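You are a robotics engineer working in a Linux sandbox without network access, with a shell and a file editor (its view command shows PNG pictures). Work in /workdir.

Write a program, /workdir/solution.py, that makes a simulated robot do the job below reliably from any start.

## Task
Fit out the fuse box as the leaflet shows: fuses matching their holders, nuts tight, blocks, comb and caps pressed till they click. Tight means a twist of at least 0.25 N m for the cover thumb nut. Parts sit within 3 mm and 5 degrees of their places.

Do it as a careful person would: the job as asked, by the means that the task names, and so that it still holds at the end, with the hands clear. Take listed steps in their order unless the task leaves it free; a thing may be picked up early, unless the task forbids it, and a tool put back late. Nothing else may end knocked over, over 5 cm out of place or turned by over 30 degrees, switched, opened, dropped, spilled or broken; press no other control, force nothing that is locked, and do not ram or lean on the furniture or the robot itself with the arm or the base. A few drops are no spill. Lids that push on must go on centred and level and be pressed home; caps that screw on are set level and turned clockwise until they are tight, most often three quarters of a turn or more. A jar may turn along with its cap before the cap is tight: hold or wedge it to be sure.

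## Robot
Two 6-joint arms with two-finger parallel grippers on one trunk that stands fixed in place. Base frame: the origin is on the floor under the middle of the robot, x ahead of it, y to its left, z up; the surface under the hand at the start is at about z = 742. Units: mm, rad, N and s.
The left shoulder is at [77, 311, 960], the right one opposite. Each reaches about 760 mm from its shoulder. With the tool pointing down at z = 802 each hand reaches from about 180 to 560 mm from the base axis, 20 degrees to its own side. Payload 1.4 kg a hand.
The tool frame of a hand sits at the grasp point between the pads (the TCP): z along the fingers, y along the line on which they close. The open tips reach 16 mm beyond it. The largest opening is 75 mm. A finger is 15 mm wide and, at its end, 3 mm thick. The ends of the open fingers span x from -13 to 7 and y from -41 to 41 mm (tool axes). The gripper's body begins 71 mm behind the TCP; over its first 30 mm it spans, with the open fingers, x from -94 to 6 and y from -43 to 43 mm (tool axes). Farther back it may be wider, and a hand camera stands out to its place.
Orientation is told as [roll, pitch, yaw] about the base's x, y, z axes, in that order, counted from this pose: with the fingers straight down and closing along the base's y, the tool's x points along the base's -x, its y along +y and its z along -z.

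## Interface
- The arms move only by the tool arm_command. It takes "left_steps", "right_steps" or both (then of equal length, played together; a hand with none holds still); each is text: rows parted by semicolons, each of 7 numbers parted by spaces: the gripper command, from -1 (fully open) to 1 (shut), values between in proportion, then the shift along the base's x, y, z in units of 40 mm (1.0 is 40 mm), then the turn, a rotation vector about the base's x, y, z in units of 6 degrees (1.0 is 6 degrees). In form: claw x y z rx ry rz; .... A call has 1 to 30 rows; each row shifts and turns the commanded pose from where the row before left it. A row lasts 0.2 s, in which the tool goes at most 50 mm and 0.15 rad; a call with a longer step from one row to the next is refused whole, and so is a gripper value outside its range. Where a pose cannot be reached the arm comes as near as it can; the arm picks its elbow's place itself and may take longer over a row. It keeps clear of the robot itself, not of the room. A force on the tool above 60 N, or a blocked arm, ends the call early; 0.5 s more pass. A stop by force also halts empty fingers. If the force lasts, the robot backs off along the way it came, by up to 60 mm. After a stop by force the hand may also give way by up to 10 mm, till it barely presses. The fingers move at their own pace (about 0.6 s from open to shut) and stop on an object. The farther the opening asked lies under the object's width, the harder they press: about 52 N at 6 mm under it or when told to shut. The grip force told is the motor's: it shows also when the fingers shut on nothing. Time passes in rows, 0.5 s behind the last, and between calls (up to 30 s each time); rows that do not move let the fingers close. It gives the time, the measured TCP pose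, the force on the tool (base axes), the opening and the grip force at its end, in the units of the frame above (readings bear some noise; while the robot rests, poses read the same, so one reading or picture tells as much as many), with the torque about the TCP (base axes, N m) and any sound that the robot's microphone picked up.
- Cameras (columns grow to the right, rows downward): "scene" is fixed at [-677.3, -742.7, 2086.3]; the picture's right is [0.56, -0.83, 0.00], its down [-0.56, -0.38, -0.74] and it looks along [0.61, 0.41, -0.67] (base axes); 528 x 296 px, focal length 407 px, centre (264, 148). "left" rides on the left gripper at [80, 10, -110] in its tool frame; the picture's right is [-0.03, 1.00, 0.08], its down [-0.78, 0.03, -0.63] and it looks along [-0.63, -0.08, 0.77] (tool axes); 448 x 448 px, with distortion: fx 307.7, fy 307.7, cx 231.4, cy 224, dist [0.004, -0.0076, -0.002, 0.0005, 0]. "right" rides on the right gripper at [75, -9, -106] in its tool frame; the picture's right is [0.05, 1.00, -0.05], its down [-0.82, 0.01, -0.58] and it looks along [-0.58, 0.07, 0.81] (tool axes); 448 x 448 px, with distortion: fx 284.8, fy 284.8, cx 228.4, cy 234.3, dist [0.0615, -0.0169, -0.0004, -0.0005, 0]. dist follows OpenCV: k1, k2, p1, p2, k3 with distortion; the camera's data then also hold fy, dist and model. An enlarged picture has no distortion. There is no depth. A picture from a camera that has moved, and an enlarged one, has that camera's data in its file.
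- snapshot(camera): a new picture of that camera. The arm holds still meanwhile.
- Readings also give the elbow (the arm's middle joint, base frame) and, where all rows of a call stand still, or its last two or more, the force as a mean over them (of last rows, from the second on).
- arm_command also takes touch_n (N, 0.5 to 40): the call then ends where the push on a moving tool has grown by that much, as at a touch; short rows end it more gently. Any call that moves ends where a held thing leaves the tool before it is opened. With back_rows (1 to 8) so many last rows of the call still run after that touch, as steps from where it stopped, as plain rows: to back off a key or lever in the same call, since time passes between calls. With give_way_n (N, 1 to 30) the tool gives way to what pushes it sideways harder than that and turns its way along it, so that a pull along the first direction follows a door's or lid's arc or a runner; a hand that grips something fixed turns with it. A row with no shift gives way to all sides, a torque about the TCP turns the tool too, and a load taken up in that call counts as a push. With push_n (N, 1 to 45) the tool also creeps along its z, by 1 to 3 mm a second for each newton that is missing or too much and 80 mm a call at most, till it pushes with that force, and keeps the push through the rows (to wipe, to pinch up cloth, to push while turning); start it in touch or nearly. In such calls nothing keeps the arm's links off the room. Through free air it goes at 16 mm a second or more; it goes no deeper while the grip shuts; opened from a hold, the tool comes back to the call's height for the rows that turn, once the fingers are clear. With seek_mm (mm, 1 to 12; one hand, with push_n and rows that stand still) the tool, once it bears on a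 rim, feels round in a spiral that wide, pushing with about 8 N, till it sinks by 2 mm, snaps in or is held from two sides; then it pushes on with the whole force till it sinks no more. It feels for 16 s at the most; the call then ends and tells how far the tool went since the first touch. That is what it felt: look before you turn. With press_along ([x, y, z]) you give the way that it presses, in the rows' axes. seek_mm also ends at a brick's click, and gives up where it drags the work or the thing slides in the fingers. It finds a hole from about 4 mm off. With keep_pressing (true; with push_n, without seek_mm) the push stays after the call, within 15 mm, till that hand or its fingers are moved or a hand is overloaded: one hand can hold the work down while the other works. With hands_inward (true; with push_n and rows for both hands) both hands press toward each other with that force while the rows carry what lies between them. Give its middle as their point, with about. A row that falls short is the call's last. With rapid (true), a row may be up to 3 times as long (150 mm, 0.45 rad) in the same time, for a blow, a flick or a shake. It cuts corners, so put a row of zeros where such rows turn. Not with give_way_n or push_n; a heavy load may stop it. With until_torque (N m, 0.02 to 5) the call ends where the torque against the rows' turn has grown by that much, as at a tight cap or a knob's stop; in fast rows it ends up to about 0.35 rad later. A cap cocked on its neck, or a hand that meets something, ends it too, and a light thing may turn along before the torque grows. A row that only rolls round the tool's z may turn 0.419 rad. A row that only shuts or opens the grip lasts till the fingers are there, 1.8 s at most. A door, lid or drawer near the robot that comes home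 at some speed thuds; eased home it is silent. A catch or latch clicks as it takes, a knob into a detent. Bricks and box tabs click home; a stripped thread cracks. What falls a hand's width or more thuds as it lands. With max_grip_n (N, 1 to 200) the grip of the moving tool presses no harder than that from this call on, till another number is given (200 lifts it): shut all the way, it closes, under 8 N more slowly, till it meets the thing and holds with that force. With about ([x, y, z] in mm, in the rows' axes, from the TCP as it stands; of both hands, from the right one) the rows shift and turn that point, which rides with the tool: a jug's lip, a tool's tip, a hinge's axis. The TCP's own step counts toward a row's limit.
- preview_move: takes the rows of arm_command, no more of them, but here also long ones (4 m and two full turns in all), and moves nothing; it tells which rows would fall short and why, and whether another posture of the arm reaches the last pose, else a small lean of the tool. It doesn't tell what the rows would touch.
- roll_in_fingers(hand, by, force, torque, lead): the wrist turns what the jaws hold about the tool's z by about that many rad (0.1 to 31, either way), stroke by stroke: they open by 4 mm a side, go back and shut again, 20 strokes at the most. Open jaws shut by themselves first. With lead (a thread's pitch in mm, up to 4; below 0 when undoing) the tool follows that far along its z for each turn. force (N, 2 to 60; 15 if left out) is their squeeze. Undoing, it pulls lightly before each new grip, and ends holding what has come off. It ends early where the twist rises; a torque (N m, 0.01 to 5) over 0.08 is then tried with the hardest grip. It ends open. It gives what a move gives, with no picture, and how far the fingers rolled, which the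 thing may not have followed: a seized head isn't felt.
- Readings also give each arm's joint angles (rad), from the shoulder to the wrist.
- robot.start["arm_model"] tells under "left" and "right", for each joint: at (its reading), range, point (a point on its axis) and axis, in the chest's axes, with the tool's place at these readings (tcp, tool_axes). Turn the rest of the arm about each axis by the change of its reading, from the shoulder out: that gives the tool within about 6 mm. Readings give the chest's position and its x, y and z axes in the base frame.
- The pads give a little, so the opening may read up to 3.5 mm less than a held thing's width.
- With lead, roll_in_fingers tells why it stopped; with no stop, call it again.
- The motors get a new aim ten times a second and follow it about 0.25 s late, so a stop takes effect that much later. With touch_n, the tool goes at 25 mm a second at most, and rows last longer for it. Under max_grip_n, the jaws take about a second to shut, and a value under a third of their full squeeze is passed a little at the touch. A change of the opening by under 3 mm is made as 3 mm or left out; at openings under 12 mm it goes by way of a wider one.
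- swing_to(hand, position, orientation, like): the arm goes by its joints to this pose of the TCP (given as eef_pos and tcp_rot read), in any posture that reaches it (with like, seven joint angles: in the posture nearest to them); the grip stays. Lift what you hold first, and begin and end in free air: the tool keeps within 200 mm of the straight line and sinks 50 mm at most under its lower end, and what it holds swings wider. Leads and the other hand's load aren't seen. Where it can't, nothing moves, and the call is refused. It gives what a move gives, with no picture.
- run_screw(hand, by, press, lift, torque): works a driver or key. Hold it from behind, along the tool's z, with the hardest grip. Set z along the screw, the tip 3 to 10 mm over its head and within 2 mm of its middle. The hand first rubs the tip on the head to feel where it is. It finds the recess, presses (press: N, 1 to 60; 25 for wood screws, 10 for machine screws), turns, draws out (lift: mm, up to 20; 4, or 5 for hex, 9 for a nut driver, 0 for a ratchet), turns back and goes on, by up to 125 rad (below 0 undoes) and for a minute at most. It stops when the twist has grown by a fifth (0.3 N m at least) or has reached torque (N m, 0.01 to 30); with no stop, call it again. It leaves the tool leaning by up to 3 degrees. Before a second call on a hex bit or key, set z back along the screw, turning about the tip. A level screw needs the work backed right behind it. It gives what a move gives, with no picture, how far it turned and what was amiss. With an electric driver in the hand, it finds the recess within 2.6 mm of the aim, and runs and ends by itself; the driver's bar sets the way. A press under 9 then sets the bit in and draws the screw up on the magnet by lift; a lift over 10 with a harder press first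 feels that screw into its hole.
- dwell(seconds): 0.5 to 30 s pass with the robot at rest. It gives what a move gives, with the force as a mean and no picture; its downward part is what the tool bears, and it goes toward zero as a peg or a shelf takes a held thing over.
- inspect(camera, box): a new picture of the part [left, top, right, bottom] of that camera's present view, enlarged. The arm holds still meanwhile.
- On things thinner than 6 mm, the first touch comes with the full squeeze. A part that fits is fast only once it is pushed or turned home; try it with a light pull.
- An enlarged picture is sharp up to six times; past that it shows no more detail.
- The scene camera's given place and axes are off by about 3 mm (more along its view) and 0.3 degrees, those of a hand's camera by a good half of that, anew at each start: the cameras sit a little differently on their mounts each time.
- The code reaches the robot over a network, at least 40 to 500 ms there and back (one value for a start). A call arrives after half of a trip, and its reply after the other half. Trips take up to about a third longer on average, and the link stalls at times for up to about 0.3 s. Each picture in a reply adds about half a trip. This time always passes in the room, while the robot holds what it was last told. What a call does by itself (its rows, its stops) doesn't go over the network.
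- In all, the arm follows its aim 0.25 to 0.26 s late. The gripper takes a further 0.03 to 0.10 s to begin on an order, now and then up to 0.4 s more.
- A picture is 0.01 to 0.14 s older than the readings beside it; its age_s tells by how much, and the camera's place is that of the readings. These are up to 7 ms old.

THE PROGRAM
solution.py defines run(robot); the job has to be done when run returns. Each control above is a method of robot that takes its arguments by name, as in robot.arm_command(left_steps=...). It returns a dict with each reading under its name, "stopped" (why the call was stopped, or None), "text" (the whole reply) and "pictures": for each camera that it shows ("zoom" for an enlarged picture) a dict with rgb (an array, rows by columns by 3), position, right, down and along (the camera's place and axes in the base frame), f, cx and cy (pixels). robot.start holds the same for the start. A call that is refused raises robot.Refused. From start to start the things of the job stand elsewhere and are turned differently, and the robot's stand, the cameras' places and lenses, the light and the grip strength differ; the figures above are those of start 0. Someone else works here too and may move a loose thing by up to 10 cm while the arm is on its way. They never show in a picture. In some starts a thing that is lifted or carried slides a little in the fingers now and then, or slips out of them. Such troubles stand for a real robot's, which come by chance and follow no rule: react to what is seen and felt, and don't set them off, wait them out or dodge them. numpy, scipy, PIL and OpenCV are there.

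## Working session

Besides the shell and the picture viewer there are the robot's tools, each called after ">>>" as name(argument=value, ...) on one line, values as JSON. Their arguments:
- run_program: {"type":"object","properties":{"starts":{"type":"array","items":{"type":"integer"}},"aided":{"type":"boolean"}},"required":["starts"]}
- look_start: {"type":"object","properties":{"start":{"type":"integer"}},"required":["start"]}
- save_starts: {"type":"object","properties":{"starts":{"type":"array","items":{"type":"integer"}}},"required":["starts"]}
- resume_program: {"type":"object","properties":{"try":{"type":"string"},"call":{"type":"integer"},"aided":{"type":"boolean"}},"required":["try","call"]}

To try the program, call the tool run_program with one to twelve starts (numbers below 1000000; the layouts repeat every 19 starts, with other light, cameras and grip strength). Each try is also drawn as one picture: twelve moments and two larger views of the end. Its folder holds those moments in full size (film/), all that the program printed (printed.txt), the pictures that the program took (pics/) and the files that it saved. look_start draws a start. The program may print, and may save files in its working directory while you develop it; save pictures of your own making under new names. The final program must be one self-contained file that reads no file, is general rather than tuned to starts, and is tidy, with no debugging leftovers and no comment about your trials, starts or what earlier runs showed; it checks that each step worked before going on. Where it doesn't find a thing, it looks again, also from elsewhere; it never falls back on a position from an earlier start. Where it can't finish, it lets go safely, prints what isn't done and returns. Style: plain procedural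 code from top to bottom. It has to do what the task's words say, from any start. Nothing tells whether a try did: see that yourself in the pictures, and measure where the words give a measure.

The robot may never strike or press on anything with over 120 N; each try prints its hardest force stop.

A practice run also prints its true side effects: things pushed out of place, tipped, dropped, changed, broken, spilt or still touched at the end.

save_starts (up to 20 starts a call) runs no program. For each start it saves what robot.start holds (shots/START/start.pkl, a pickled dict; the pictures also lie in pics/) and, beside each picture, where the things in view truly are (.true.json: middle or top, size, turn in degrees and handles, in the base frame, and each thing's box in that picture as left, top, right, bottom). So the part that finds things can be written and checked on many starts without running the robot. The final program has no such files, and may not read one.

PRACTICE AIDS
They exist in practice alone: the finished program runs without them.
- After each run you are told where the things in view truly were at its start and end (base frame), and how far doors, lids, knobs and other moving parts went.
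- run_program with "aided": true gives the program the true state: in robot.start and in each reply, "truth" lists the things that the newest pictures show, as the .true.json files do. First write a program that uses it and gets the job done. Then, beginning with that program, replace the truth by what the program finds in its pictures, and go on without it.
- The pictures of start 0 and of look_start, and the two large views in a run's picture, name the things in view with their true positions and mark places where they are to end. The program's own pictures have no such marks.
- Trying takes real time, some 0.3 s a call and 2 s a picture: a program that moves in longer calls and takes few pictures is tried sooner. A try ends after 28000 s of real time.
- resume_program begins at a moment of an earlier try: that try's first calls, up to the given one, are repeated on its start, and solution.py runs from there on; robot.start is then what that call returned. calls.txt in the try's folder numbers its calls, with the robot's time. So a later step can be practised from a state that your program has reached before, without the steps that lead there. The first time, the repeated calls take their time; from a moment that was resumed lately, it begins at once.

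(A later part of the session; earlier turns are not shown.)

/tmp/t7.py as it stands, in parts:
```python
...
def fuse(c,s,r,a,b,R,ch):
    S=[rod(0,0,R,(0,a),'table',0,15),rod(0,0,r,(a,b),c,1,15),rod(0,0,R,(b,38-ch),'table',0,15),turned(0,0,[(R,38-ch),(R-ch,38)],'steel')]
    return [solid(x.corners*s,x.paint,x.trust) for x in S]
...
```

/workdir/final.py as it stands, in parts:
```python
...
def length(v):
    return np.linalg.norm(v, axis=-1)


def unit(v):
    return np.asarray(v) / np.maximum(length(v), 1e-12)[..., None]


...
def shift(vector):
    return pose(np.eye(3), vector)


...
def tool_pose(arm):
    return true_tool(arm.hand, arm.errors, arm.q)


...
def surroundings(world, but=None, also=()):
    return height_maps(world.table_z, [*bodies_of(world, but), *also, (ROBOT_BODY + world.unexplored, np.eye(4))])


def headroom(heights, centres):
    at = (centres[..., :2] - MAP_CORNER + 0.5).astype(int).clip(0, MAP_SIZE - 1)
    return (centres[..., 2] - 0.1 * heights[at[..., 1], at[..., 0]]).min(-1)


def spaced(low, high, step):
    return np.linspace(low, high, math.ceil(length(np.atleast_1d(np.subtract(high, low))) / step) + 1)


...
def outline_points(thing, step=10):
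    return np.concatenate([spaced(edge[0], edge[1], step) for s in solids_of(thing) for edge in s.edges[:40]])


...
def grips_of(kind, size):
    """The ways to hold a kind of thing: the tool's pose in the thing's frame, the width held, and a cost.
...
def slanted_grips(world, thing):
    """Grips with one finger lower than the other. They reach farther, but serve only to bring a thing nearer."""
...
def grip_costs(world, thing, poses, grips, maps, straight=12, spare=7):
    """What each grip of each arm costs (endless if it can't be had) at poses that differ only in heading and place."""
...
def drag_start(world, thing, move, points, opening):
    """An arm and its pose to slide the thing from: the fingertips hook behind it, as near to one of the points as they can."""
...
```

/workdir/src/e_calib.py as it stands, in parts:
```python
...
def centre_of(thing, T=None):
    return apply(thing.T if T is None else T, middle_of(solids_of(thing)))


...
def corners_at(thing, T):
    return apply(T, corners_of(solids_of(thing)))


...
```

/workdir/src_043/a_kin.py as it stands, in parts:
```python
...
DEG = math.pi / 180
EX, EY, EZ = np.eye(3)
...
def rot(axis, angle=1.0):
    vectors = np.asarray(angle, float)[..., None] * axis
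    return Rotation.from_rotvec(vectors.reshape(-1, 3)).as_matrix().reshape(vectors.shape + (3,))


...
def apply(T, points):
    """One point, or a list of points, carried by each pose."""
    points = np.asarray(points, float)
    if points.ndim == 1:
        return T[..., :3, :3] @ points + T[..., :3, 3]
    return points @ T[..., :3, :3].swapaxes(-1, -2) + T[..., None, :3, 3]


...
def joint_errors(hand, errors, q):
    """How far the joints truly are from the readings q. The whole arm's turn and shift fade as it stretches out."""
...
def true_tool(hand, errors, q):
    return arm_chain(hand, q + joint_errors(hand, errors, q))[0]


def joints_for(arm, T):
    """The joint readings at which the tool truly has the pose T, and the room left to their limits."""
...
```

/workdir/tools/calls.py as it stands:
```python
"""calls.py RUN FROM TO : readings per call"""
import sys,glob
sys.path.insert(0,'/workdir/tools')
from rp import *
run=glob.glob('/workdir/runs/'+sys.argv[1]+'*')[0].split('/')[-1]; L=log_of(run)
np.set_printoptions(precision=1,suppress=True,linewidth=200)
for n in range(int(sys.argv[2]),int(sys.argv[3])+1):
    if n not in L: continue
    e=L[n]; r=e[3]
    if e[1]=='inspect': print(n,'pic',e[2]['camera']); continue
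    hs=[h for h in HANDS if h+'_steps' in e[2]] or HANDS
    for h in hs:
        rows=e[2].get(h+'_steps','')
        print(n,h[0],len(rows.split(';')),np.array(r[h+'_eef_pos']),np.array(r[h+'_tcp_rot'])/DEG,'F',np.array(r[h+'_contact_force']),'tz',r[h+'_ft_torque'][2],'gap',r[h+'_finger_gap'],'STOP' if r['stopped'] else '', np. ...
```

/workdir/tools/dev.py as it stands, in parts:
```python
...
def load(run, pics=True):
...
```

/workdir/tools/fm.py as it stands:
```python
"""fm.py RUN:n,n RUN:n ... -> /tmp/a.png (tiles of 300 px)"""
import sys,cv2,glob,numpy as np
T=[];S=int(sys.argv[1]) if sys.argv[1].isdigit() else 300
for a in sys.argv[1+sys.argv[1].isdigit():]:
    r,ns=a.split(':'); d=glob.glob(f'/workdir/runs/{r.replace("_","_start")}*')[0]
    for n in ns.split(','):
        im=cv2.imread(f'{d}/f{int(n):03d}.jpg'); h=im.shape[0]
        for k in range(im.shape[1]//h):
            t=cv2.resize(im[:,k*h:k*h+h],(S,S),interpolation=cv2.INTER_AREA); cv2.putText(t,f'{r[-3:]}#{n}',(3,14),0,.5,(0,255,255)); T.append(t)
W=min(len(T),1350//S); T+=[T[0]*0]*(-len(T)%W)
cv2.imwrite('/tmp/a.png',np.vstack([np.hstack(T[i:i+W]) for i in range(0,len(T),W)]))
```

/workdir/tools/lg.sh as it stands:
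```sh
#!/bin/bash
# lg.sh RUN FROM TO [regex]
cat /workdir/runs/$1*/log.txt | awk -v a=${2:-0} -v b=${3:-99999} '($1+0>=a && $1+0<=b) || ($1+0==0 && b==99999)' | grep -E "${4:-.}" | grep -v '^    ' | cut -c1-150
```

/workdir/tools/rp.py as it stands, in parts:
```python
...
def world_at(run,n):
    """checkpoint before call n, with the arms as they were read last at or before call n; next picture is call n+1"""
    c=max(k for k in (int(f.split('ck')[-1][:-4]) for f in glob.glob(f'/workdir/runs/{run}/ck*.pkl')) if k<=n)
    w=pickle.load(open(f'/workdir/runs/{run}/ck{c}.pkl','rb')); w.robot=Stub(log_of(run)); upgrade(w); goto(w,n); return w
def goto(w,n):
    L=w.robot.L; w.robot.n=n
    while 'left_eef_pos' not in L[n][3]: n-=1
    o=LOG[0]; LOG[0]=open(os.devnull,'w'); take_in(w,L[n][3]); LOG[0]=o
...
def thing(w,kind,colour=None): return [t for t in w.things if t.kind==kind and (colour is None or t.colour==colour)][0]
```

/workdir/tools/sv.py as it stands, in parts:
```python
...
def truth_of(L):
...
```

```bash
cd /workdir && grep -H 'DRAG\|no hand reaches' runs/03[5-9]*/log.txt runs/04*/log.txt | awk '!(/TROUBLE/ && s[substr($1,1,17)]++)' | sed 's/runs.//; s/.log.txt//' | cut -c1-120; cat > /tmp/s.py <<'EOF'
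import sys,glob
sys.path.insert(0,'/workdir/tools')
from rp import *
for r,n,k,c in (('256',360,'comb',None),('256',381,'comb',None),('233',1273,'fuse','blue'),('233',329,'fuse','blue')):
    w=world_at(f'043_start{r}',n); t=thing(w,k,c)
    if t.T is None:
        w=world_at(f'043_start{r}',n+9); t=thing(w,k,c)
    outline=apply(t.T,outline_points(t)); maps=surroundings(w,t); print(r,n,centre_of(t),t.T[:3,2])
    for a in range(75,290,15):
        u=rot(EZ,a*DEG)@EX; row=[]
        for l in (20,60,120):
            move=l*u; depth=((centre_of(t)-outline)@u).max()
            points=[(*(centre_of(t)-back*u)[:2],w.table_z+4) for back in spaced(4,depth+14,4)]
            arm,start=drag_start(w,t,move,points,0)
            st=headroom(maps[EASY],outline+3*EZ+np.linspace(move/12,move,12)[:,None]).min()>0
            row.append(('S' if st else '-')+(arm.hand[0] if arm else '-'))
        print(a,*row,end=' | ')
    print()
EOF
time python3 /tmp/s.py; sed -n '/^JOINT_LOW/,/^def /p' src/a_kin.py; sed -n '/^def arm_base/,/^def joints_for/p' src/a_kin.py
```

```text
035_start194:242 yhold DRAG [-29.0 -7.8 0.0] left [0.8 -0.2 -0.5] [43 11.6 9.8] 
035_start195:368 bfuse DRAG [-85 85 0.0] left [0.8 -0.2 -0.6] [0.0 0.0 10.3] 
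035_start195:388 bfuse DRAG [-87 -23.3 0.0] right [0.7 0.2 -0.7] [0.0 0.0 9.3] 
035_start195:404 bfuse DRAG [-156 -90 0.0] right [0.7 -0.0 -0.7] [0.0 0.0 10.4] 
035_start195:421 bfuse DRAG [-156 -90 0.0] right [0.7 -0.0 -0.7] [0.0 0.0 10.4] 
035_start195:489 comb DRAG [-30.0 0.0 0.0] left [0.7 -0.2 -0.6] [0.0 0.0 9.6] 
035_start195:683 comb DRAG [-30.0 0.0 0.0] left [0.7 -0.2 -0.6] [0.0 0.0 9.6] 
035_start195:703 comb DRAG [-30.0 0.0 0.0] left [0.8 -0.0 -0.6] [9.3 0.0 9.4] 
035_start195:720 comb DRAG [-21.2 -21.2 0.0] left [0.7 -0.2 -0.6] [13.0 13.0 8.3] 
035_start195:734 comb DRAG [-7.8 -29.0 0.0] left [0.6 -0.0 -0.8] [7.5 27.8 3.6] 
035_start195:750 comb DRAG [21.2 -21.2 0.0] left [0.7 -0.0 -0.7] [0.0 0.0 9.5] 
035_start195:765 comb DRAG [-21.2 -21.2 0.0] left [0.7 0.2 -0.7] [13.8 13.8 7.0] 
035_start195:781 comb DRAG [-15.0 -26.0 0.0] left [0.7 -0.2 -0.7] [11.8 20.5 7.0] 
035_start195:798 comb DRAG [0.0 30.0 0.0] left [0.6 -0.0 -0.8] [0.0 -63 5.1] 
035_start195:814 comb DRAG [-7.8 -29.0 0.0] left [0.6 -0.2 -0.8] [8.6 32 3.6] 
035_start195:830 comb DRAG [0.0 30.0 0.0] left [0.6 0.2 -0.8] [0.0 -63 2.7] 
035_start195:846 comb DRAG [-0.0 -30.0 0.0] left [0.6 -0.2 -0.8] [0.0 64 3.8] 
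035_start195:864 comb DRAG [-7.8 -29.0 0.0] left [0.6 -0.2 -0.8] [8.6 32 3.6] 
035_start195:880 comb DRAG [42 42 0.0] left [0.8 -0.0 -0.6] [0.0 0.0 10.3] 
035_start195:893 comb DRAG [-26.0 -15.0 0.0] left [0.7 -0.2 -0.7] [4.2 2.4 9.3] 
035_start195:1064 comb DRAG [-7.8 -29.0 0.0] left [0.6 -0.2 -0.8] [8.7 32 3.6] 
035_start195:1295 comb DRAG [15.0 -26.0 0.0] left [0.6 -0.0 -0.8] [0.0 0.0 9.4] 
035_start195:1309 comb DRAG [-15.0 26.0 0.0] left [0.7 0.2 -0.7] [11.9 -20.5 7.0] 
035_start195:1326 comb DRAG [0.0 30.0 0.0] left [0.6 0.2 -0.8] [0.0 -63 2.7] 
035_start195:1341 comb DRAG [0.0 30.0 0.0] left [0.6 -0.2 -0.8] [0.0 -63 2.7] 
035_start195:1356 comb DRAG [-7.8 -29.0 0.0] left [0.6 -0.2 -0.8] [9.9 37 3.6] 
035_start195:1371 comb DRAG [15.0 26.0 0.0] left [0.6 -0.0 -0.8] [-2.4 -4.2 9.4] 
035_start195:1384 comb DRAG [-15.0 -26.0 0.0] left [0.7 -0.0 -0.7] [12.1 21.0 7.0] 
035_start195:1398 comb DRAG [0.0 30.0 0.0] left [0.6 -0.2 -0.8] [0.0 -63 2.7] 
035_start195:1411 comb DRAG [-0.0 -30.0 0.0] left [0.6 -0.2 -0.8] [0.0 64 2.8] 
035_start195:1424 comb DRAG [-7.8 -29.0 0.0] left [0.6 -0.2 -0.8] [8.6 32 3.6] 
035_start195:1441 comb DRAG [0.0 30.0 0.0] left [0.6 -0.3 -0.8] [0.0 -63 2.7] 
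035_start195:1457 comb DRAG [-7.8 -29.0 0.0] left [0.6 0.2 -0.8] [7.4 27.5 3.6] 
035_start195:1474 comb DRAG [-0.0 -30.0 0.0] left [0.6 0.3 -0.8] [0.0 63 3.2] 
035_start195:1492 comb DRAG [0.0 30.0 0.0] left [0.6 0.2 -0.8] [0.0 -64 2.8] 
035_start199:286 nut DRAG [-87 -23.3 0.0] right [0.7 0.4 -0.6] [0.0 -0.0 14.4] 
035_start199:306 nut DRAG [-42 -42 0.0] right [0.7 0.4 -0.6] [0.0 0.0 13.4] 
035_start199:320 nut DRAG [-78 -45 0.0] right [0.7 0.4 -0.6] [7.9 4.5 13.4] 
035_start199:1223 comb DRAG [-15.0 -26.0 0.0] left [0.7 -0.2 -0.6] [13.7 23.6 0.6] 
035_start201:742  TROUBLE no hand reaches the yellow holder @ fit_part deliver free_up draw_nearer 
035_start201:    raise Trouble(f"no hand reaches the {name_of(thing)}")
035_start201:lib.Trouble: no hand reaches the yellow holder
035_start202:1570 nut DRAG [-90 156 0.0] left [0.4 -0.4 -0.8] [11.8 -20.5 6.2] 
039_start197:1786 nut DRAG [0.0 -20.0 0.0] right [0.0 0.0 -1.0] [0.0 17.8 -7.6] 
039_start207:334 ghold DRAG [-100 40 0.0] left [0.9 -0.1 -0.5] [32 -12.9 13.0] 
039_start207:383 comb DRAG [-80 140 0.0] left [0.8 -0.0 -0.6] [9.5 -16.7 5.2] 
041_start209:1388 nut DRAG [-20.0 0.0 0.0] left [-0.0 -0.9 -0.4] [24.5 0.0 -28.9] 
041_start209:1521 nut DRAG [-20.0 0.0 0.0] left [-0.4 -0.7 -0.6] [17.7 0.0 -33] 
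041_start212:338  TROUBLE no hand reaches the yellow holder @ make_room deliver free_up draw_nearer 
041_start213:262 yhold DRAG [-20.0 0.0 0.0] left [0.8 -0.2 -0.5] [44 0.0 7.3] 
041_start214:535 bfuse DRAG [-60 -80 0.0] left [0.8 -0.1 -0.6] [19.9 26.5 -0.3] 
041_start214:564 bfuse DRAG [-60 -60 0.0] left [0.6 -0.6 -0.5] [15.6 15.6 7.1] 
041_start214:590 bfuse DRAG [-60 -80 0.0] left [0.7 -0.5 -0.5] [17.7 23.6 3.4] 
041_start214:623 bfuse DRAG [-60 0.0 0.0] right [0.8 0.2 -0.6] [23.0 0.0 4.2] 
041_start214:648 bfuse DRAG [-20.0 -20.0 0.0] left [0.7 -0.2 -0.7] [20.7 20.7 -0.4] 
041_start214:696 comb DRAG [-40 80 0.0] left [0.7 0.3 -0.6] [12.0 -24.1 5.0] 
041_start218:373 nut DRAG [-60 -40 0.0] right [0.8 0.3 -0.5] [15.8 10.5 10.3] 
041_start227:637 nut DRAG [-40 200 0.0] left [-0.3 0.6 -0.8] [1.5 -7.5 43] 
041_start227:1589  TROUBLE no hand reaches the nut @ fit_part deliver free_up draw_nearer 
041_start227:    raise Trouble(f"no hand reaches the {name_of(thing)}")
041_start227:lib.Trouble: no hand reaches the nut
042_start237:1001 cap DRAG [-60 -20.0 0.0] right [0.7 0.5 -0.6] [21.8 7.3 8.0] 
042_start237:1059 cap DRAG [-80 60 0.0] right [0.6 0.1 -0.8] [20.0 -15.0 -3.4] 
042_start237:1090 cap DRAG [-60 40 0.0] right [0.6 0.3 -0.8] [21.1 -14.1 -5.4] 
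042_start237:1172  TROUBLE no hand reaches the cap @ make_room deliver free_up draw_nearer 
043_start231:246 yhold DRAG [-60 -20.0 0.0] left [0.7 0.2 -0.6] [44 14.5 4.5] 
043_start232:289 yhold DRAG [-20.0 0.0 0.0] left [0.8 -0.2 -0.6] [34 0.0 8.6] 
043_start233:356 comb DRAG [-140 180 0.0] left [0.9 -0.1 -0.5] [14.5 -18.6 6.9] 
043_start233:1250 bfuse DRAG [-80 20.0 0.0] left [0.8 -0.4 -0.5] [18.4 -4.6 15.5] 
043_start233:1273  TROUBLE no hand reaches the blue fuse @ fit_part deliver free_up draw_nearer 
043_start233:    raise Trouble(f"no hand reaches the {name_of(thing)}")
043_start233:lib.Trouble: no hand reaches the blue fuse
043_start244:240  TROUBLE no hand reaches the cap @ make_room deliver free_up draw_nearer 
043_start245:293 ghold DRAG [-100 -40 0.0] left [0.9 0.1 -0.4] [29.4 11.7 15.5] 
043_start245:346 comb DRAG [-40 20.0 0.0] left [0.7 -0.3 -0.6] [17.5 -8.8 4.6] 
043_start256:289 nut DRAG [-80 -40 0.0] right [0.8 0.4 -0.5] [17.1 8.5 11.2] 
043_start256:360 comb DRAG [20.0 60 0.0] left [0.8 -0.0 -0.6] [-9.7 -29.2 -0.6] 
043_start256:381  TROUBLE no hand reaches the comb @ make_room deliver free_up draw_nearer 
256 360 [775.78 288.67 744.02] [-0.61 -0.79  0.  ]
75 Sl Sl S- | 90 Sl -l -l | 105 Sl -l -- | 120 Sl -l -- | 135 S- -- -- | 150 S- -- -- | 165 Sl -- -- | 180 Sl -- -- | 195 Sl -l -- | 210 Sl -l -- | 225 Sl -- -- | 240 Sl -l -l | 255 Sl -l -l | 270 -l -l -l | 285 Sl -l -- | 
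256 381 [812.44 332.42 744.02] [-0.77 -0.64  0.  ]
75 S- S- S- | 90 S- S- S- | 105 S- S- S- | 120 S- S- S- | 135 S- S- S- | 150 S- S- -- | 165 S- -- -- | 180 S- S- -- | 195 S- S- -- | 210 S- S- -- | 225 S- S- -- | 240 S- S- -- | 255 S- -- -- | 270 S- -- -- | 285 S- S- -- | 
233 1273 [747.93   3.08 745.89] [ 0.07 -1.   -0.  ]
75 Sr Sl -l | 90 Sr S- S- | 105 Sr Sr S- | 120 Sr S- S- | 135 Sr S- S- | 150 S- S- S- | 165 S- S- S- | 180 S- S- S- | 195 S- S- S- | 210 S- S- S- | 225 Sl S- S- | 240 Sl Sl Sl | 255 Sl Sl S- | 270 Sl S- S- | 285 Sl Sr -r | 
233 329 [732.51  16.23 759.62] [ 0. -0.  1.]
75 Sl Sl Sl | 90 Sl Sl Sl | 105 Sr Sl Sl | 120 Sr Sr Sr | 135 Sr Sr Sr | 150 Sr Sr Sr | 165 Sl Sl Sl | 180 Sl Sl Sl | 195 Sl Sl Sl | 210 Sl Sl Sl | 225 Sl Sl Sl | 240 Sl Sl Sl | 255 Sl Sl Sl | 270 Sl Sl Sr | 285 Sl Sr Sr | 
JOINT_LOW = np.array([-2.5, -1.535, 0.24, -1.535, -1.535, -2.059])
JOINT_HIGH = np.array([2.5, 2.059, 3.054, 1.535, 1.535, 2.059])
JOINT_USUAL = np.array([0.0, 0.6, 1.6, 1.0, 0.0, 0.0])
JOINT_LAG = np.array([0.0024, 0.0047, 0.004, 0.0022, 0.003, 0.003])
JOINT_STIFFNESS = np.array([80.0, 80.0, 80.0, 10.0, 10.0, 10.0])

# How far the true arm may differ from its readings: the joints' offsets, gains, give under weight and play,
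# a turn and a shift of the whole arm, and the seat of the camera on the hand.
ERROR_SPREAD = np.concatenate([
    np.array([0.5, 0.5, 0.5, 2.5, 2.5, 2.5]) * DEG, np.full(6, 0.4 * DEG),
    np.array([0.01, 0.05, 0.05, 0.5, 0.5, 0.5]) * DEG, np.full(6, 0.1 * DEG),
    np.repeat([1.0 * DEG, 12.0], 3), np.repeat([0.2 * DEG, 1.8], 3)])


def arm_base(hand):
def arm_base(hand):
    return np.array([60.0, 300.0 * SIDE[hand], 960.1])


def read_pose(reply, hand):
    turn = Rotation.from_euler("xyz", reply[hand + "_tcp_rot"]).as_matrix()
    return pose(turn @ TOOL_DOWN, reply[hand + "_eef_pos"])


def arm_chain(hand, q):
    """The tool's pose, and a point and the axis of each joint."""
    heading = rot(EZ, q[..., 0])
    out, across = heading[..., 0], heading[..., 1]
    points = [arm_base(hand) + 0 * out, arm_base(hand) + SHOULDER_OUT * out]
    pitch = np.cumsum(q[..., 1:4], -1) - (0, ELBOW_BEND, 0)
    for k, link in enumerate((UPPER_ARM, FOREARM, WRIST_LINK)):
        points.append(points[-1] + link * (np.sin(pitch[..., k, None]) * out + np.cos(pitch[..., k, None]) * EZ))
    wrist = heading @ rot(EY, pitch[..., 2] - math.pi)
    R = wrist @ rot(EX, q[..., 4]) @ rot(EZ, q[..., 5]) @ TOOL_DOWN
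    axes = np.stack([heading[..., 2], across, across, across, wrist[..., 0], -R[..., 2]], -2)
    return pose(R, points[-1] - R @ WRIST_IN_TOOL), np.stack(points + points[-1:], -2), axes


def arm_joints(hand, T):
    """The joints for a tool pose, and the room left to their limits (rad; below 0: out of reach)."""
    R, p = T[..., :3, :3], T[..., :3, 3]
    wrist = p + R @ WRIST_IN_TOOL - arm_base(hand)
    azimuth = np.arctan2(wrist[..., 1], wrist[..., 0])
    c, s = np.cos(azimuth), np.sin(azimuth)
    z_out = R[..., 0, 2] * c + R[..., 1, 2] * s
    yaw = np.arcsin(np.clip(R[..., 1, 2] * c - R[..., 0, 2] * s, -1, 1))
    pitch = np.arctan2(z_out, R[..., 2, 2]) % (2 * math.pi)
    r = np.hypot(wrist[..., 0], wrist[..., 1]) - SHOULDER_OUT - WRIST_LINK * np.sin(pitch)
    h = wrist[..., 2] - WRIST_LINK * np.cos(pitch)
    cosine = (r * r + h * h - UPPER_ARM ** 2 - FOREARM ** 2) / (2 * UPPER_ARM * FOREARM)
    bend = np.arccos(np.clip(cosine, -1, 1))
    lift = np.arctan2(r, h) - np.arctan2(FOREARM * np.sin(bend), UPPER_ARM + FOREARM * np.cos(bend))
    hinge = np.stack([-np.cos(pitch) * c, -np.cos(pitch) * s, np.sin(pitch)], -1)
    roll = np.arctan2(-(R[..., :, 1] * hinge).sum(-1), -(R[..., :, 0] * hinge).sum(-1))
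    elbow = bend + ELBOW_BEND
    q = np.stack([azimuth, lift, elbow, pitch - lift - elbow, yaw, roll], -1)
    room = np.minimum(q - JOINT_LOW, JOINT_HIGH - q)
    room[..., 2] = np.where(cosine > 1, 1 - cosine, np.minimum(room[..., 2], 2 * (1 - cosine)))
    return q, room.min(-1)


def weight_torques(T, points, axes):
    """Roughly what the arm's own weight puts on each joint (N m)."""
    centres = np.stack([points[..., 1:3, :].mean(-2), points[..., 2:4, :].mean(-2),
                        points[..., 4, :] + 50 * axes[..., 4, :], apply(T, (-44, 0, -160)), apply(T, (-40, 0, -90))], -2)
    borne = np.triu(np.ones((6, 6)))[:, 1:] * (1.3, 1.0, 0.46, 0.35, 0.7)
    levers = borne @ centres - borne.sum(1)[:, None] * points
    return 9.81e-3 * (np.cross(levers, -EZ) * axes).sum(-1)


def joint_errors(hand, errors, q):
    """How far the joints truly are from the readings q. The whole arm's turn and shift fade as it stretches out."""
    offset, gain, give, play, whole, _ = np.split(errors, 6, -1)
    T, points, axes = arm_chain(hand, q)
    jacobian = np.concatenate([axes, np.cross(axes, arm_base(hand) - points)], -1).swapaxes(-1, -2)
    change = times(np.linalg.inv(jacobian + 1e-7 * np.eye(6)), whole)
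    change /= np.maximum(np.abs(change).max(-1, keepdims=True) / 0.15, 1)
    torques = weight_torques(T, points, axes)
    return change + offset + gain * (q - JOINT_USUAL) + give * torques + play * np.tanh(torques / 0.03)


def true_tool(hand, errors, q):
    return arm_chain(hand, q + joint_errors(hand, errors, q))[0]


def joints_for(arm, T):
real	0m47.241s
user	0m46.275s
sys	0m1.152s
```

```bash
cd /workdir
cat > /tmp/s.py <<'EOF'
import sys,glob
sys.path.insert(0,'/workdir/tools')
from rp import *
for r,n,k,c in (('256',360,'comb',None),('233',356,'comb',None),('245',346,'comb',None),('233',329,'fuse','blue')):
    w=world_at(f'043_start{r}',n); t=thing(w,k,c)
    maps, grips, outline = surroundings(w, t), grips_of(t.kind, t.size), apply(t.T, outline_points(t))
    xs=range(20,-121,-20); ys=range(200,-201,-20)
    moves = np.array(list(itertools.product(xs, ys, [0])))
    room = headroom(maps[EASY], outline + 3 * EZ + np.linspace(moves / 12, moves, 12)[:, :, None])
    g=grip_costs(w, t, shift([0 * EX, *moves]) @ t.T, grips, maps)[1:].min((1, 2))
    print(r,centre_of(t))
    for i,x in enumerate(xs): print(f'{x:4d}',*[('  # ' if room[-1,j]<=0 else (' . ' if g[j]==np.inf else f'{g[j]:3.0f}')+('s' if room[:,j].min()>0 else ' ')) for j in range(i*len(ys),(i+1)*len(ys))],sep='')
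EOF
time python3 /tmp/s.py; for r in 042_start237 041_start218; do tools/lg.sh $r 0 3000 'comb (LEG|closed|exam)' | head -5; done
```

```text
256 [775.78 288.67 744.02]
  20 . s . s . s . s . s . s . s . s . s . s . s . s  #   #   #   #   #   #   #   #   # 
   0 .   .   .   .   .   .   .    #  . s . s . s  #   #   #   #   #   #   #   #   #   # 
 -20 .   .   .   .   .   .    #   #  . s . s . s . s . s . s .   .   .    #   #   #   # 
 -40 .   .   .   .   .    #   #   #   #   #   #   #   #   #   #   #   #   #  .   .   .  
 -60 .   .   .   .    #   #   #   #   #   #   #   #   #   #   #   #   #   #  .    7   2 
 -80 .   .   .   .    #   #   #   #   #   #   #   #   #   #   #   #   #   #   3   1   1 
-100 .   .   .    #   #   #   #   #   #   #   #   #   #   #   #   #   #   #   1   1   1 
-120 .    2   2   #   #   #   #   #   #   #   #   #   #   #   #   #   #   #   1   1   1 
233 [782.83 377.66 745.87]
  20 . s . s . s . s . s . s . s . s . s . s . s . s . s . s  #   #   #   #   #   #   # 
   0 . s . s . s . s . s . s . s . s . s . s . s . s . s . s  #   #   #   #   #   #   # 
 -20 . s . s . s . s . s . s . s . s . s . s . s . s . s . s . s . s . s .   .   .   .  
 -40 . s . s . s . s . s . s . s . s . s . s . s . s . s . s . s . s . s . s . s . s . s
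 -60 . s . s . s . s . s . s . s  #   #   #   #   #   #   #   #   #   #   #   #   #   # 
 -80 . s . s . s . s . s .   .    #   #   #   #   #   #   #   #   #   #   #   #   #   # 
-100 . s . s . s . s .   .   .    #   #   #   #   #   #   #   #   #   #   #   #   #   # 
-120 . s . s . s .   .   .   .    #   #   #   #   #   #   #   #   #   #   #   #   #   # 
245 [760.58 199.68 742.99]
  20 . s . s . s . s . s . s . s . s .    #   #   #   #   #   #   #   #   #   #   #   # 
   0 . s 11s  9s  9s . s . s 11s . s . s . s . s . s  #   #   #   #   #   #   #   #   # 
 -20  2s  2s  2s  2s  2s  2s  2s  2s  3s  3s  5s  8s . s . s . s . s . s . s  #   #   # 
 -40  1s  1s  1s  1s  1s  1s  1s  1s  1s  1s  2s  #   #   4s  7s . s . s . s . s . s . s
 -60  1s  1s  1s  1s  1s  1s  1s  #   #   #   #   #   #   1   2   3s  6s . s . s . s . s
 -80  4s  3s  1s  #   #   #   #   #   #   #   #   #   #   #   1   1   2s  3s . s . s . s
-100  #   2   1   #   #   #   #   #   #   #   #   #   #   #   1   1   1   3s . s . s  3s
-120  #   #   1   #   #   #   #   #   #   #   #   #   #   #   1   1   1   2  .    9s  1s
233 [732.51  16.23 759.62]
  20  1s  1s  2s  3s  4s . s . s . s . s . s . s . s . s . s . s . s . s . s . s . s . s
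   0  1s  1s  1s  1s  1s  1s  2s  5s . s . s . s . s . s . s . s  5s  2s  1s  #   #   # 
 -20  #   #   1s  1s  1s  1s  1s  1s  2s  7s . s . s . s . s  2s  1s  1s  1s  #   #   # 
 -40  #   #   1s  1s  1s  1s  1s  1s  1s  3s . s . s . s  3s  1s  1s  1s  1s  #   #   # 
 -60  #   #   0s  0s  0s  1s  1s  3s . s . s . s . s . s . s . s  1s  1s  1s  #   #   # 
 -80  #   #   0s  0s  0s  0s  0s  1s  1s  3s . s . s . s  3s  1s  1s  0s  0s  #   #   # 
-100  #   #   0s  0s  0s  0s  0s  0s  0s  1s  1s  1s  1s  1s  0s  0s  0s  0s  #   #   # 
-120  0   0s  0s  0s  0s  0s  0s  1s  0s  0s  0s  1s  1s  6s  2s  0s  0s  0s  #   #   # 
139 comb examine .64 [770 293 742] [0.6 1.9 -1.1] 1.0 flat #7
139 comb examine .78 [771 293 743] [2.2 2.3 -0.7] #7
418 comb LEG left 8.3 table 46.0 8 [772 294] 
422 comb examine .68 [772 294 742] [1.4 -1.7 -1.1] #40
430 comb closed 5.3 8 [-0.2 -0.4 0.2 -3.3 2.0 -1.2] 
448 comb examine .15 [280 -291 742] [-0.0 -0.9 1.0] #43
real	0m1.856s
user	0m1.791s
sys	0m0.192s
```

```bash
cd /workdir && cat > /tmp/s.py <<'EOF'
import sys,glob
sys.path.insert(0,'/workdir/tools')
from rp import *
world=w=world_at('043_start256',360); th=t=thing(w,'comb')
maps, grips, outline = surroundings(world, t), grips_of(t.kind, t.size), apply(t.T, outline_points(t))
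moves = np.array(list(itertools.product(range(-200, 41, 20), range(-200, 201, 20), [0])))
room = headroom(maps[EASY], outline + 3 * EZ + np.linspace(moves / 12, moves, 12)[:, :, None])
moves, straight = moves[room[-1] > 0], (room.min(0) > 0)[room[-1] > 0]
to_go = 30 * grip_costs(world, t, shift([0 * EX, *moves]) @ t.T, grips, maps)[1:].min((1, 2), initial=30)
apart = length(moves[:, None] - moves)
for _ in range(30):
    to_go = np.where(apart < 30, to_go + apart, np.inf).min(1, initial=np.inf)
costs = np.where(straight & moves.any(1), to_go + 0.5 * length(moves), np.inf)
sl=slanted_grips(w,t); print(len(sl.T))
for move,c in zip(moves[np.argsort(costs)[:12]],np.sort(costs)):
    depth = ((centre_of(t) - outline) @ unit(move)).max()
    points = [(*(centre_of(t) - back * unit(move))[:2], world.table_z + 4) for back in spaced(4, depth + 14, 4)]
    arm, start = drag_start(world, t, move, points, 0)
    print(move,round(c),arm and arm.hand, grip_costs(w,t,shift([0*EX,move])@t.T,sl,maps)[1].min())
print([ (x.kind,corners_at(x,x.T)[:,2].max()-w.table_z) for x in w.things if x.kind=='rack'])
tr=truth_of(load('/workdir/runs/043_start256',False)[:360])
for a in tr:
    if a['name'] in('leaflet','busbar comb','fuse rack'): print(a)
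print(corners_at(w.leaflet,w.leaflet.T))
EOF
time python3 /tmp/s.py; python3 tools/fm.py 400 043_256:7,43 042_237:40
```

```text
256
[20 60  0] 273 left inf
[20 80  0] 275 left inf
[ 20 100   0] 276 left inf
[ 20 120   0] 278 None inf
[ 20 140   0] 279 None inf
[ 20 160   0] 281 None inf
[20 40  0] 284 left inf
[ 0 40  0] 290 left 8.522278126900144
[ 20 180   0] 294 None inf
[20 20  0] 296 left inf
[40 60  0] 298 None inf
[40 80  0] 298 None inf
[('rack', np.float64(21.032875341730687))]
{'name': 'busbar comb', 'centre': [772.0, 296.0, 742.0], 'size': [115.0, 11.0, 27.0], 'yaw': -37.0, 'tilt': 90, 'foot_top_z': [737.0, 748.0]}
[[ 773.53 -197.82  738.76]
 [ 818.47  229.82  738.76]
 [ 898.84 -210.99 1008.76]
 [ 943.78  216.65 1008.76]
 [ 942.6  -215.59  738.76]
 [ 987.54  212.05  738.76]]
real	0m7.112s
user	0m6.922s
sys	0m0.392s
```

View /tmp/a.png

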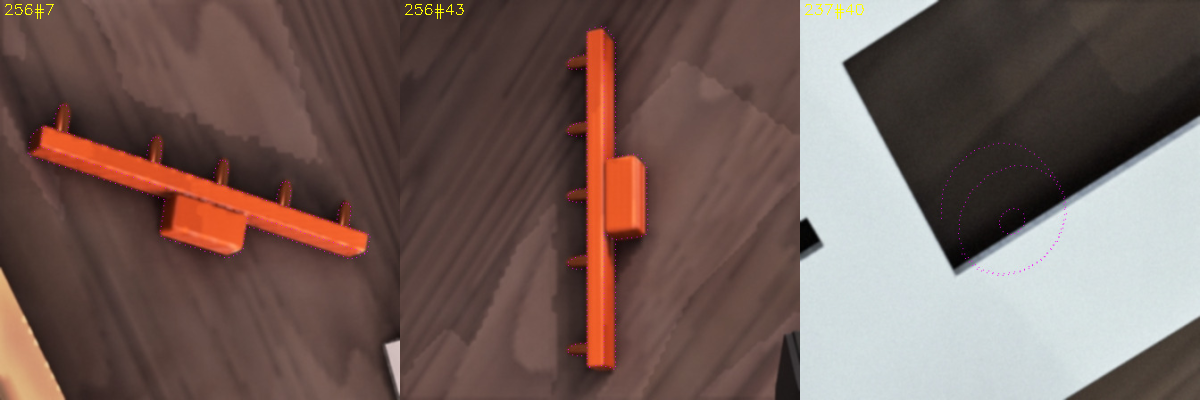

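```bash
cd /workdir && sed -n '/^def joints_for/,$p' src/a_kin.py; python3 tools/calls.py 043_start233 1252 1262 j; cat > /tmp/s.py <<'EOF'
import sys,glob
sys.path.insert(0,'/workdir/tools')
from rp import *
for r,n,k,c,move,rng in (('233',1250,'fuse','blue',(-80,20,0),range(1252,1261)),('256',289,'nut',None,(-80,-40,0),range(290,298))):
    world=w=world_at('043_start'+r,n); t=max([x for x in w.things if x.kind==k and x.colour==c],key=lambda x:x.T[0,3]); move=np.array(move)
    outline=apply(t.T, outline_points(t))
    depth = ((centre_of(t) - outline) @ unit(move)).max()
    points = [(*(centre_of(t) - back * unit(move))[:2], world.table_z + 4) for back in spaced(4, depth + 14, 4)]
    arm, start = drag_start(world, t, move, points, 0)
    q,room=joints_for(arm,start); print(centre_of(t),start[:3,3],q,room,true_tool(arm.hand,arm.errors,q)[:3,3]-start[:3,3],q+joint_errors(arm.hand,arm.errors,q))
    for m in rng: goto(w,m); print(m,tool_pose(arm)[:3,3]-start[:3,3],arm.q,joint_errors(arm.hand,arm.errors,arm.q))
EOF
time python3 /tmp/s.py
```

```text
def joints_for(arm, T):
    """The joint readings at which the tool truly has the pose T, and the room left to their limits."""
    true = arm_joints(arm.hand, T)[0]
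    q = true - arm.errors[:6]
    for _ in range(3):
        q = true - joint_errors(arm.hand, arm.errors, np.maximum(q, JOINT_LOW + 0.01))
    bend = np.minimum(q, true)[..., 2] - ELBOW_BEND
    return q, np.where(bend > 0, np.minimum(np.minimum(q - JOINT_LOW, JOINT_HIGH - q).min(-1), bend ** 2), -0.01)
1252 l 30 [743.1  21.5 846.9] [  66.1  -11.4 -113.6] F [-3.5  0.9 -0.6] tz 0.01 gap 0.0  [0.43, 1.33, 0.0, 0.78, -0.12, 1.51, -1.38]
1253 l 1 [743.6  19.1 849.8] [  66.8  -11.5 -114. ] F [ 0.7 -1.3  0.8] tz -0.02 gap 0.0  [0.43, 1.33, 0.0, 0.78, -0.13, 1.5, -1.38]
1254 l 1 [738.7  19.4 838.1] [  66.2  -11.7 -114.2] F [ 3.6 -1.2 -1.1] tz 0.01 gap 0.0  [0.44, 1.32, 0.0, 0.83, -0.17, 1.5, -1.38]
1255 l 7 [742.3  16.9 808.8] [  61.9  -12.2 -113.1] F [-10.4   4.7   1.9] tz 0.04 gap 0.0  [0.44, 1.45, 0.0, 0.6, -0.01, 1.5, -1.37]
1256 l 1 [742.2  15.3 801.3] [  61.8  -12.2 -113.1] F [-0.1  0.8  0.4] tz -0.03 gap 0.0  [0.44, 1.48, 0.0, 0.58, -0.0, 1.5, -1.37]
1257 l 1 [740.1  16.5 793. ] [  61.2  -12.2 -113.2] F [ 4.8 -2.1 -0.3] tz 0.01 gap 0.0  [0.44, 1.48, 0.0, 0.6, -0.02, 1.5, -1.37]
1258 l 7 [731.1  19.  769.2] [  57.6  -12.5 -112.4] F [ 3.7 -1.1 -0.8] tz -0.03 gap 0.0  [0.44, 1.5, 0.0, 0.6, 0.02, 1.49, -1.36]
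1259 l 4 [712.1  27.6 769.6] [  58.3  -12.4 -112.5] F [ 6.3 -2.8 -1. ] tz 0.01 gap 0.0  [0.44, 1.35, 0.0, 0.93, -0.17, 1.5, -1.36]
1260 l 3 [693.8  26.4 780.7] [  60.3  -12.5 -113.7] F [ 2.8 -1.6 -0.8] tz 0.01 gap 0.0  [0.45, 1.25, 0.0, 1.14, -0.31, 1.5, -1.36]
1261 l 2 [680.2  31.6 787.6] [  61.5  -12.5 -113.9] F [ 6.8 -2.9 -2.3] tz -0.02 gap 0.0  [0.45, 1.18, 0.0, 1.28, -0.4, 1.5, -1.36]
1262 l 2 [667.9  35.5 789.8] [  61.8  -12.5 -114.1] F [ 3.9 -2.6 -2.7] tz -0.03 gap 0.0  [0.46, 1.13, 0.0, 1.39, -0.46, 1.5, -1.36]
[732.48  17.57 760.  ] [740.25  18.86 782.53] [-0.44  1.49  0.59 -0.02 -0.07 -1.37] 0.057151647000637504 [-0.12  0.06  0.02] [-0.44  1.54  0.48  0.07 -0.06 -1.34]
1252 [ 4.11  4.26 55.74] [-0.43  1.33  0.78 -0.12 -0.06 -1.38] [ 0.    0.04 -0.07  0.06  0.01  0.02]
1253 [ 4.7   1.83 58.56] [-0.43  1.33  0.78 -0.13 -0.07 -1.38] [ 0.    0.04 -0.07  0.06  0.01  0.02]
1254 [-0.25  2.25 47.01] [-0.43  1.32  0.82 -0.17 -0.07 -1.38] [ 0.    0.03 -0.06  0.06  0.01  0.02]
1255 [ 2.64  0.29 17.95] [-0.44  1.45  0.61 -0.01 -0.07 -1.37] [ 0.    0.05 -0.1   0.08  0.01  0.02]
1256 [ 2.46 -1.19 10.49] [-0.44  1.48  0.58 -0.01 -0.07 -1.37] [ 0.    0.06 -0.11  0.09  0.01  0.02]
1257 [0.35 0.06 2.29] [-0.44  1.49  0.6  -0.02 -0.07 -1.37] [ 0.    0.05 -0.11  0.08  0.01  0.02]
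1258 [ -8.95   2.88 -21.08] [-0.44  1.5   0.6   0.02 -0.08 -1.36] [ 0.    0.05 -0.1   0.08  0.01  0.02]
1259 [-27.57  11.28 -20.38] [-0.44  1.35  0.93 -0.17 -0.07 -1.36] [ 0.    0.03 -0.05  0.05  0.01  0.02]
1260 [-45.61   9.99  -9.17] [-0.45  1.25  1.14 -0.31 -0.07 -1.36] [ 0.    0.02 -0.04  0.05  0.01  0.02]
[740.91 -78.11 746.2 ] [747.16 -74.98 764.36] [0.35 1.55 0.5  0.1  0.09 1.09] 0.06543132366653037 [-0.  0. -0.] [ 0.35  1.48  0.65 -0.04  0.1   1.11]
290 [-579.45 -533.42  328.81] [-1.19  0.01  1.4   1.29 -0.01 -0.01] [-0.05 -0.01 -0.   -0.05  0.04  0.06]
291 [ 2.49  1.46 46.13] [0.35 1.42 0.64 0.02 0.09 1.08] [-0.   -0.07  0.16 -0.13  0.01  0.02]
292 [ 1.58 -0.81 43.1 ] [0.35 1.42 0.65 0.01 0.09 1.09] [-0.   -0.07  0.16 -0.13  0.01  0.02]
293 [-0.45  0.47 11.61] [0.35 1.51 0.53 0.1  0.09 1.09] [-0.   -0.07  0.16 -0.14  0.01  0.02]
294 [-0.51 -0.19  3.6 ] [0.35 1.54 0.51 0.1  0.09 1.09] [-0.   -0.07  0.16 -0.14  0.01  0.02]
295 [ -5.68   0.32 -11.66] [0.35 1.57 0.48 0.14 0.09 1.09] [-0.   -0.07  0.16 -0.14  0.01  0.02]
296 [-17.56  -8.79 -10.07] [ 0.35  1.45  0.74 -0.02  0.1   1.1 ] [-0.   -0.07  0.15 -0.14  0.01  0.02]
297 [-31.52 -15.13 -10.49] [ 0.34  1.38  0.9  -0.1   0.1   1.1 ] [-0.   -0.07  0.15 -0.13  0.01  0.02]
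real	0m1.221s
user	0m1.322s
sys	0m0.104s
```

```bash
cd /workdir && tools/lg.sh 043_start230 1195 1640 'yfuse (LEG|SEAT|DONE|MISS|off|lowered|closed|in hand)|TROU|>>' | cut -c1-120 | head -30; echo; tools/lg.sh 043_start232 1660 1900 'yfuse (LEG|SEAT|DONE|MISS|off|lowered|closed|in hand|measure)|TROU|>>' | cut -c1-135 | grep -v MISS | head -40
```

```text
1203 yfuse LEG left .14 seat .00 10.1 [290 185] 
1215 yfuse closed 9.0 10.1 [0.0 0.0 0.3 -0.3 -0.1 0.8] 
1217 yfuse in hand .81 [0.0 0.2 0.0 -0.1 0.1 0.4] #123
1227 yfuse off [-0.4 -0.3 -0.2 0.0 -2.2 36] (1, 1.9) T? 
1236 yfuse off [-0.4 0.7 0.0 0.0 0.3 27.8] (4, 1.4) T? 
1242 yfuse lowered [0.3 -0.4 -0.2] [-2.7 2.1 0.3] 
1247 yfuse SEATED? .62 [-0.7 -2.5 0.3 1.0 0.4 -1.7] 
1250 yfuse SEATED? .64 [-0.5 0.0 -0.5 1.0 0.2 0.1] 
1253 yfuse SEATED? .50 [0.5 0.3 -0.1 -4.4 -3.3 -6.1] 
1253  TROUBLE the yellow fuse is not on its seat @ fit_part deliver mount secure check_seat 
1263 yfuse SEATED? .64 [-0.2 -1.6 -0.4 -1.2 -1.0 1.7] 
1266 yfuse SEATED? .63 [0.9 0.1 -0.1 -1.0 1.3 -1.0] 
1269 yfuse SEATED? .46 [-1.1 -1.2 -0.2 0.8 -0.4 -1.4] 
1269 yfuse LEG left .18 seat 1.5 10.1 [453 68] 
1278 yfuse closed 9.0 10.1 [0.2 -0.2 -0.0 -0.1 -1.0 2.4] 
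1280 yfuse in hand .74 [0.1 -0.6 -0.0 -1.2 -0.2 -0.6] #135
1292 yfuse off [0.3 0.5 -0.3 1.8 -0.4 31] (3, 1.6) T? 
1299 yfuse off [-0.3 0.9 -0.0 -0.2 -0.5 27.2] (3, 0.6) T? 
1313 yfuse lowered [0.7 -0.1 1.8] [-0.6 0.4 0.2] 
1318 yfuse SEATED? .64 [4.0 -1.1 0.5 -0.7 1.7 0.6] 
1321 yfuse SEATED? .59 [0.7 0.6 -0.4 -1.3 -0.2 -0.1] 
1324 yfuse SEATED? .42 [-0.2 -0.7 -0.1 1.1 0.6 -2.2] 
1324  TROUBLE the yellow fuse is not on its seat @ fit_part deliver mount secure check_seat 
1334 yfuse SEATED? .65 [-0.0 -2.0 -0.4 -0.8 -0.9 1.5] 
1337 yfuse SEATED? .65 [0.9 0.5 -0.2 -1.3 0.9 -0.7] 
1340 yfuse SEATED? .41 [-1.4 -0.6 -0.0 1.1 -0.5 -2.2] 
1340 yfuse LEG left .69 seat 5.7 10.1 [452 67] 
1508  TROUBLE not found: yellow fuse @ fit_part deliver search 
1518 yfuse SEATED? .65 [-0.0 -2.0 -0.4 -0.9 -1.1 1.7] 
1521 yfuse SEATED? .66 [0.9 0.1 -0.2 -1.0 0.9 -0.8] 

1664 yfuse measure .69 .58 [-0.1 0.1 -1.0 0.4] [0.7 -0.6 -1.0 -1.8] .62 [0.8 -4.2 -0.1 2.5 0.9 -0.5] #192
1664 yfuse off [0.9 -4.3 -0.1 2.6 0.5 27.0] (2, 0.6) T? 
1670 yfuse lowered [2.3 -0.3 21.6] [-1.1 1.2 3.2] 
1680 yfuse lowered [0.6 -0.2 21.5] [-3.3 3.8 2.2] 
1692 yfuse lowered [-0.1 0.6 21.1] [-0.9 0.7 3.0] 
1703 yfuse lowered [0.4 0.7 21.2] [-0.7 0.2 5.3] 
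1709 yfuse measure .69 .55 [0.1 -0.3 0.7 0.7] [0.5 -0.3 0.6 -1.6] .67 [0.6 -1.0 0.0 0.7 0.3 0.2] #193
1709 yfuse off [0.7 -1.1 0.1 -0.9 0.4 27.9] (5, 1.5) T? 
1717 yfuse lowered [0.4 -1.8 21.3] [-1.4 1.3 4.7] 
1724 yfuse lowered [0.0 -1.0 21.2] [-0.2 -0.5 5.2] 
1734 yfuse lowered [-1.0 0.1 21.1] [-2.7 3.5 3.2] 
1744 yfuse lowered [0.7 0.6 21.1] [1.5 -1.8 4.6] 
1750 yfuse measure .70 .55 [0.0 0.2 0.1 1.0] [0.5 -0.4 -0.6 -1.6] .67 [0.4 0.3 0.0 -0.0 0.3 0.3] #194
1750 yfuse off [0.9 0.4 0.0 -0.2 1.1 28.3] (5, 0.9) T? 
1759 yfuse lowered [0.4 0.0 21.3] [-3.6 4.6 2.4] 
1766 yfuse lowered [0.5 -0.4 21.3] [1.8 -2.5 5.4] 
1776 yfuse lowered [0.8 0.6 21.8] [2.7 -4.3 4.9] 
1786 yfuse lowered [-0.5 -0.4 21.6] [1.4 -1.7 5.3] 
1792 yfuse measure .68 .54 [-0.0 -0.2 -0.1 1.0] [0.5 0.7 -0.0 -1.8] .65 [-0.0 0.4 0.0 -0.4 -0.2 -0.3] #195
1792 yfuse off [-0.1 0.1 -0.0 -1.4 -2.3 25.1] (5, 2.4) T? 
1799 yfuse measure .69 .54 [0.1 -0.8 0.7 1.0] [0.3 0.6 0.4 -1.9] .64 [0.0 -0.2 0.1 0.2 0.1 0.2] #196
1799 yfuse off [0.4 -0.0 -0.1 -1.3 0.2 26.5] (3, 0.6) T? 
1803 yfuse lowered [0.7 -0.6 21.4] [-2.8 3.5 2.8] 
1815 yfuse lowered [-0.1 0.5 21.7] [1.8 -2.5 3.4] 
1827 yfuse lowered [0.7 -0.6 21.3] [2.2 -2.4 5.3] 
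1837 yfuse lowered [-1.2 -0.2 21.1] [0.4 -0.5 4.5] 
1838  TROUBLE the yellow fuse does not go home @ fit_part deliver mount 
1849 yfuse in hand .63 [0.5 4.6 0.1 -0.4 -0.1 0.6] #197
1863 yfuse LEG left .89 seat 10.0 9.6 [363 380] 
1875 yfuse closed 8.6 9.6 [0.3 -0.0 0.1 -0.0 -0.8 -0.1] 
1877 yfuse in hand .79 [-0.1 0.1 -0.0 -0.2 0.1 -0.2] #201
1884 yfuse measure .73 [-0.1 -0.6 -0.9 0.6] .65 [0.3 0.1 0.0 -0.0 0.0 0.6] #202
1890 yfuse measure .71 .57 [0.2 -1.2 0.6 0.7] [0.5 -2.0 0.8 -1.7] .83 [0.1 -0.5 -0.0 -0.4 0.3 1.5] #203
1890 yfuse off [0.4 -0.4 -0.4 2.3 1.9 37] (2, 1.8) T? 
1899 yfuse measure .69 .57 [0.2 -0.2 0.1 0.8] [0.6 0.2 -0.9 -1.8] .65 [-0.1 5.0 -0.0 -2.9 -0.6 -0.9] #204
1899 yfuse off [-0.5 5.1 -0.1 -2.6 -1.1 23.6] (4, 1.1) T? 
```

```bash
cd /workdir; python3 tools/fm.py 300 043_230:127,128,129,131 043_232:192,194,203,204
```

```text
(no output)
```

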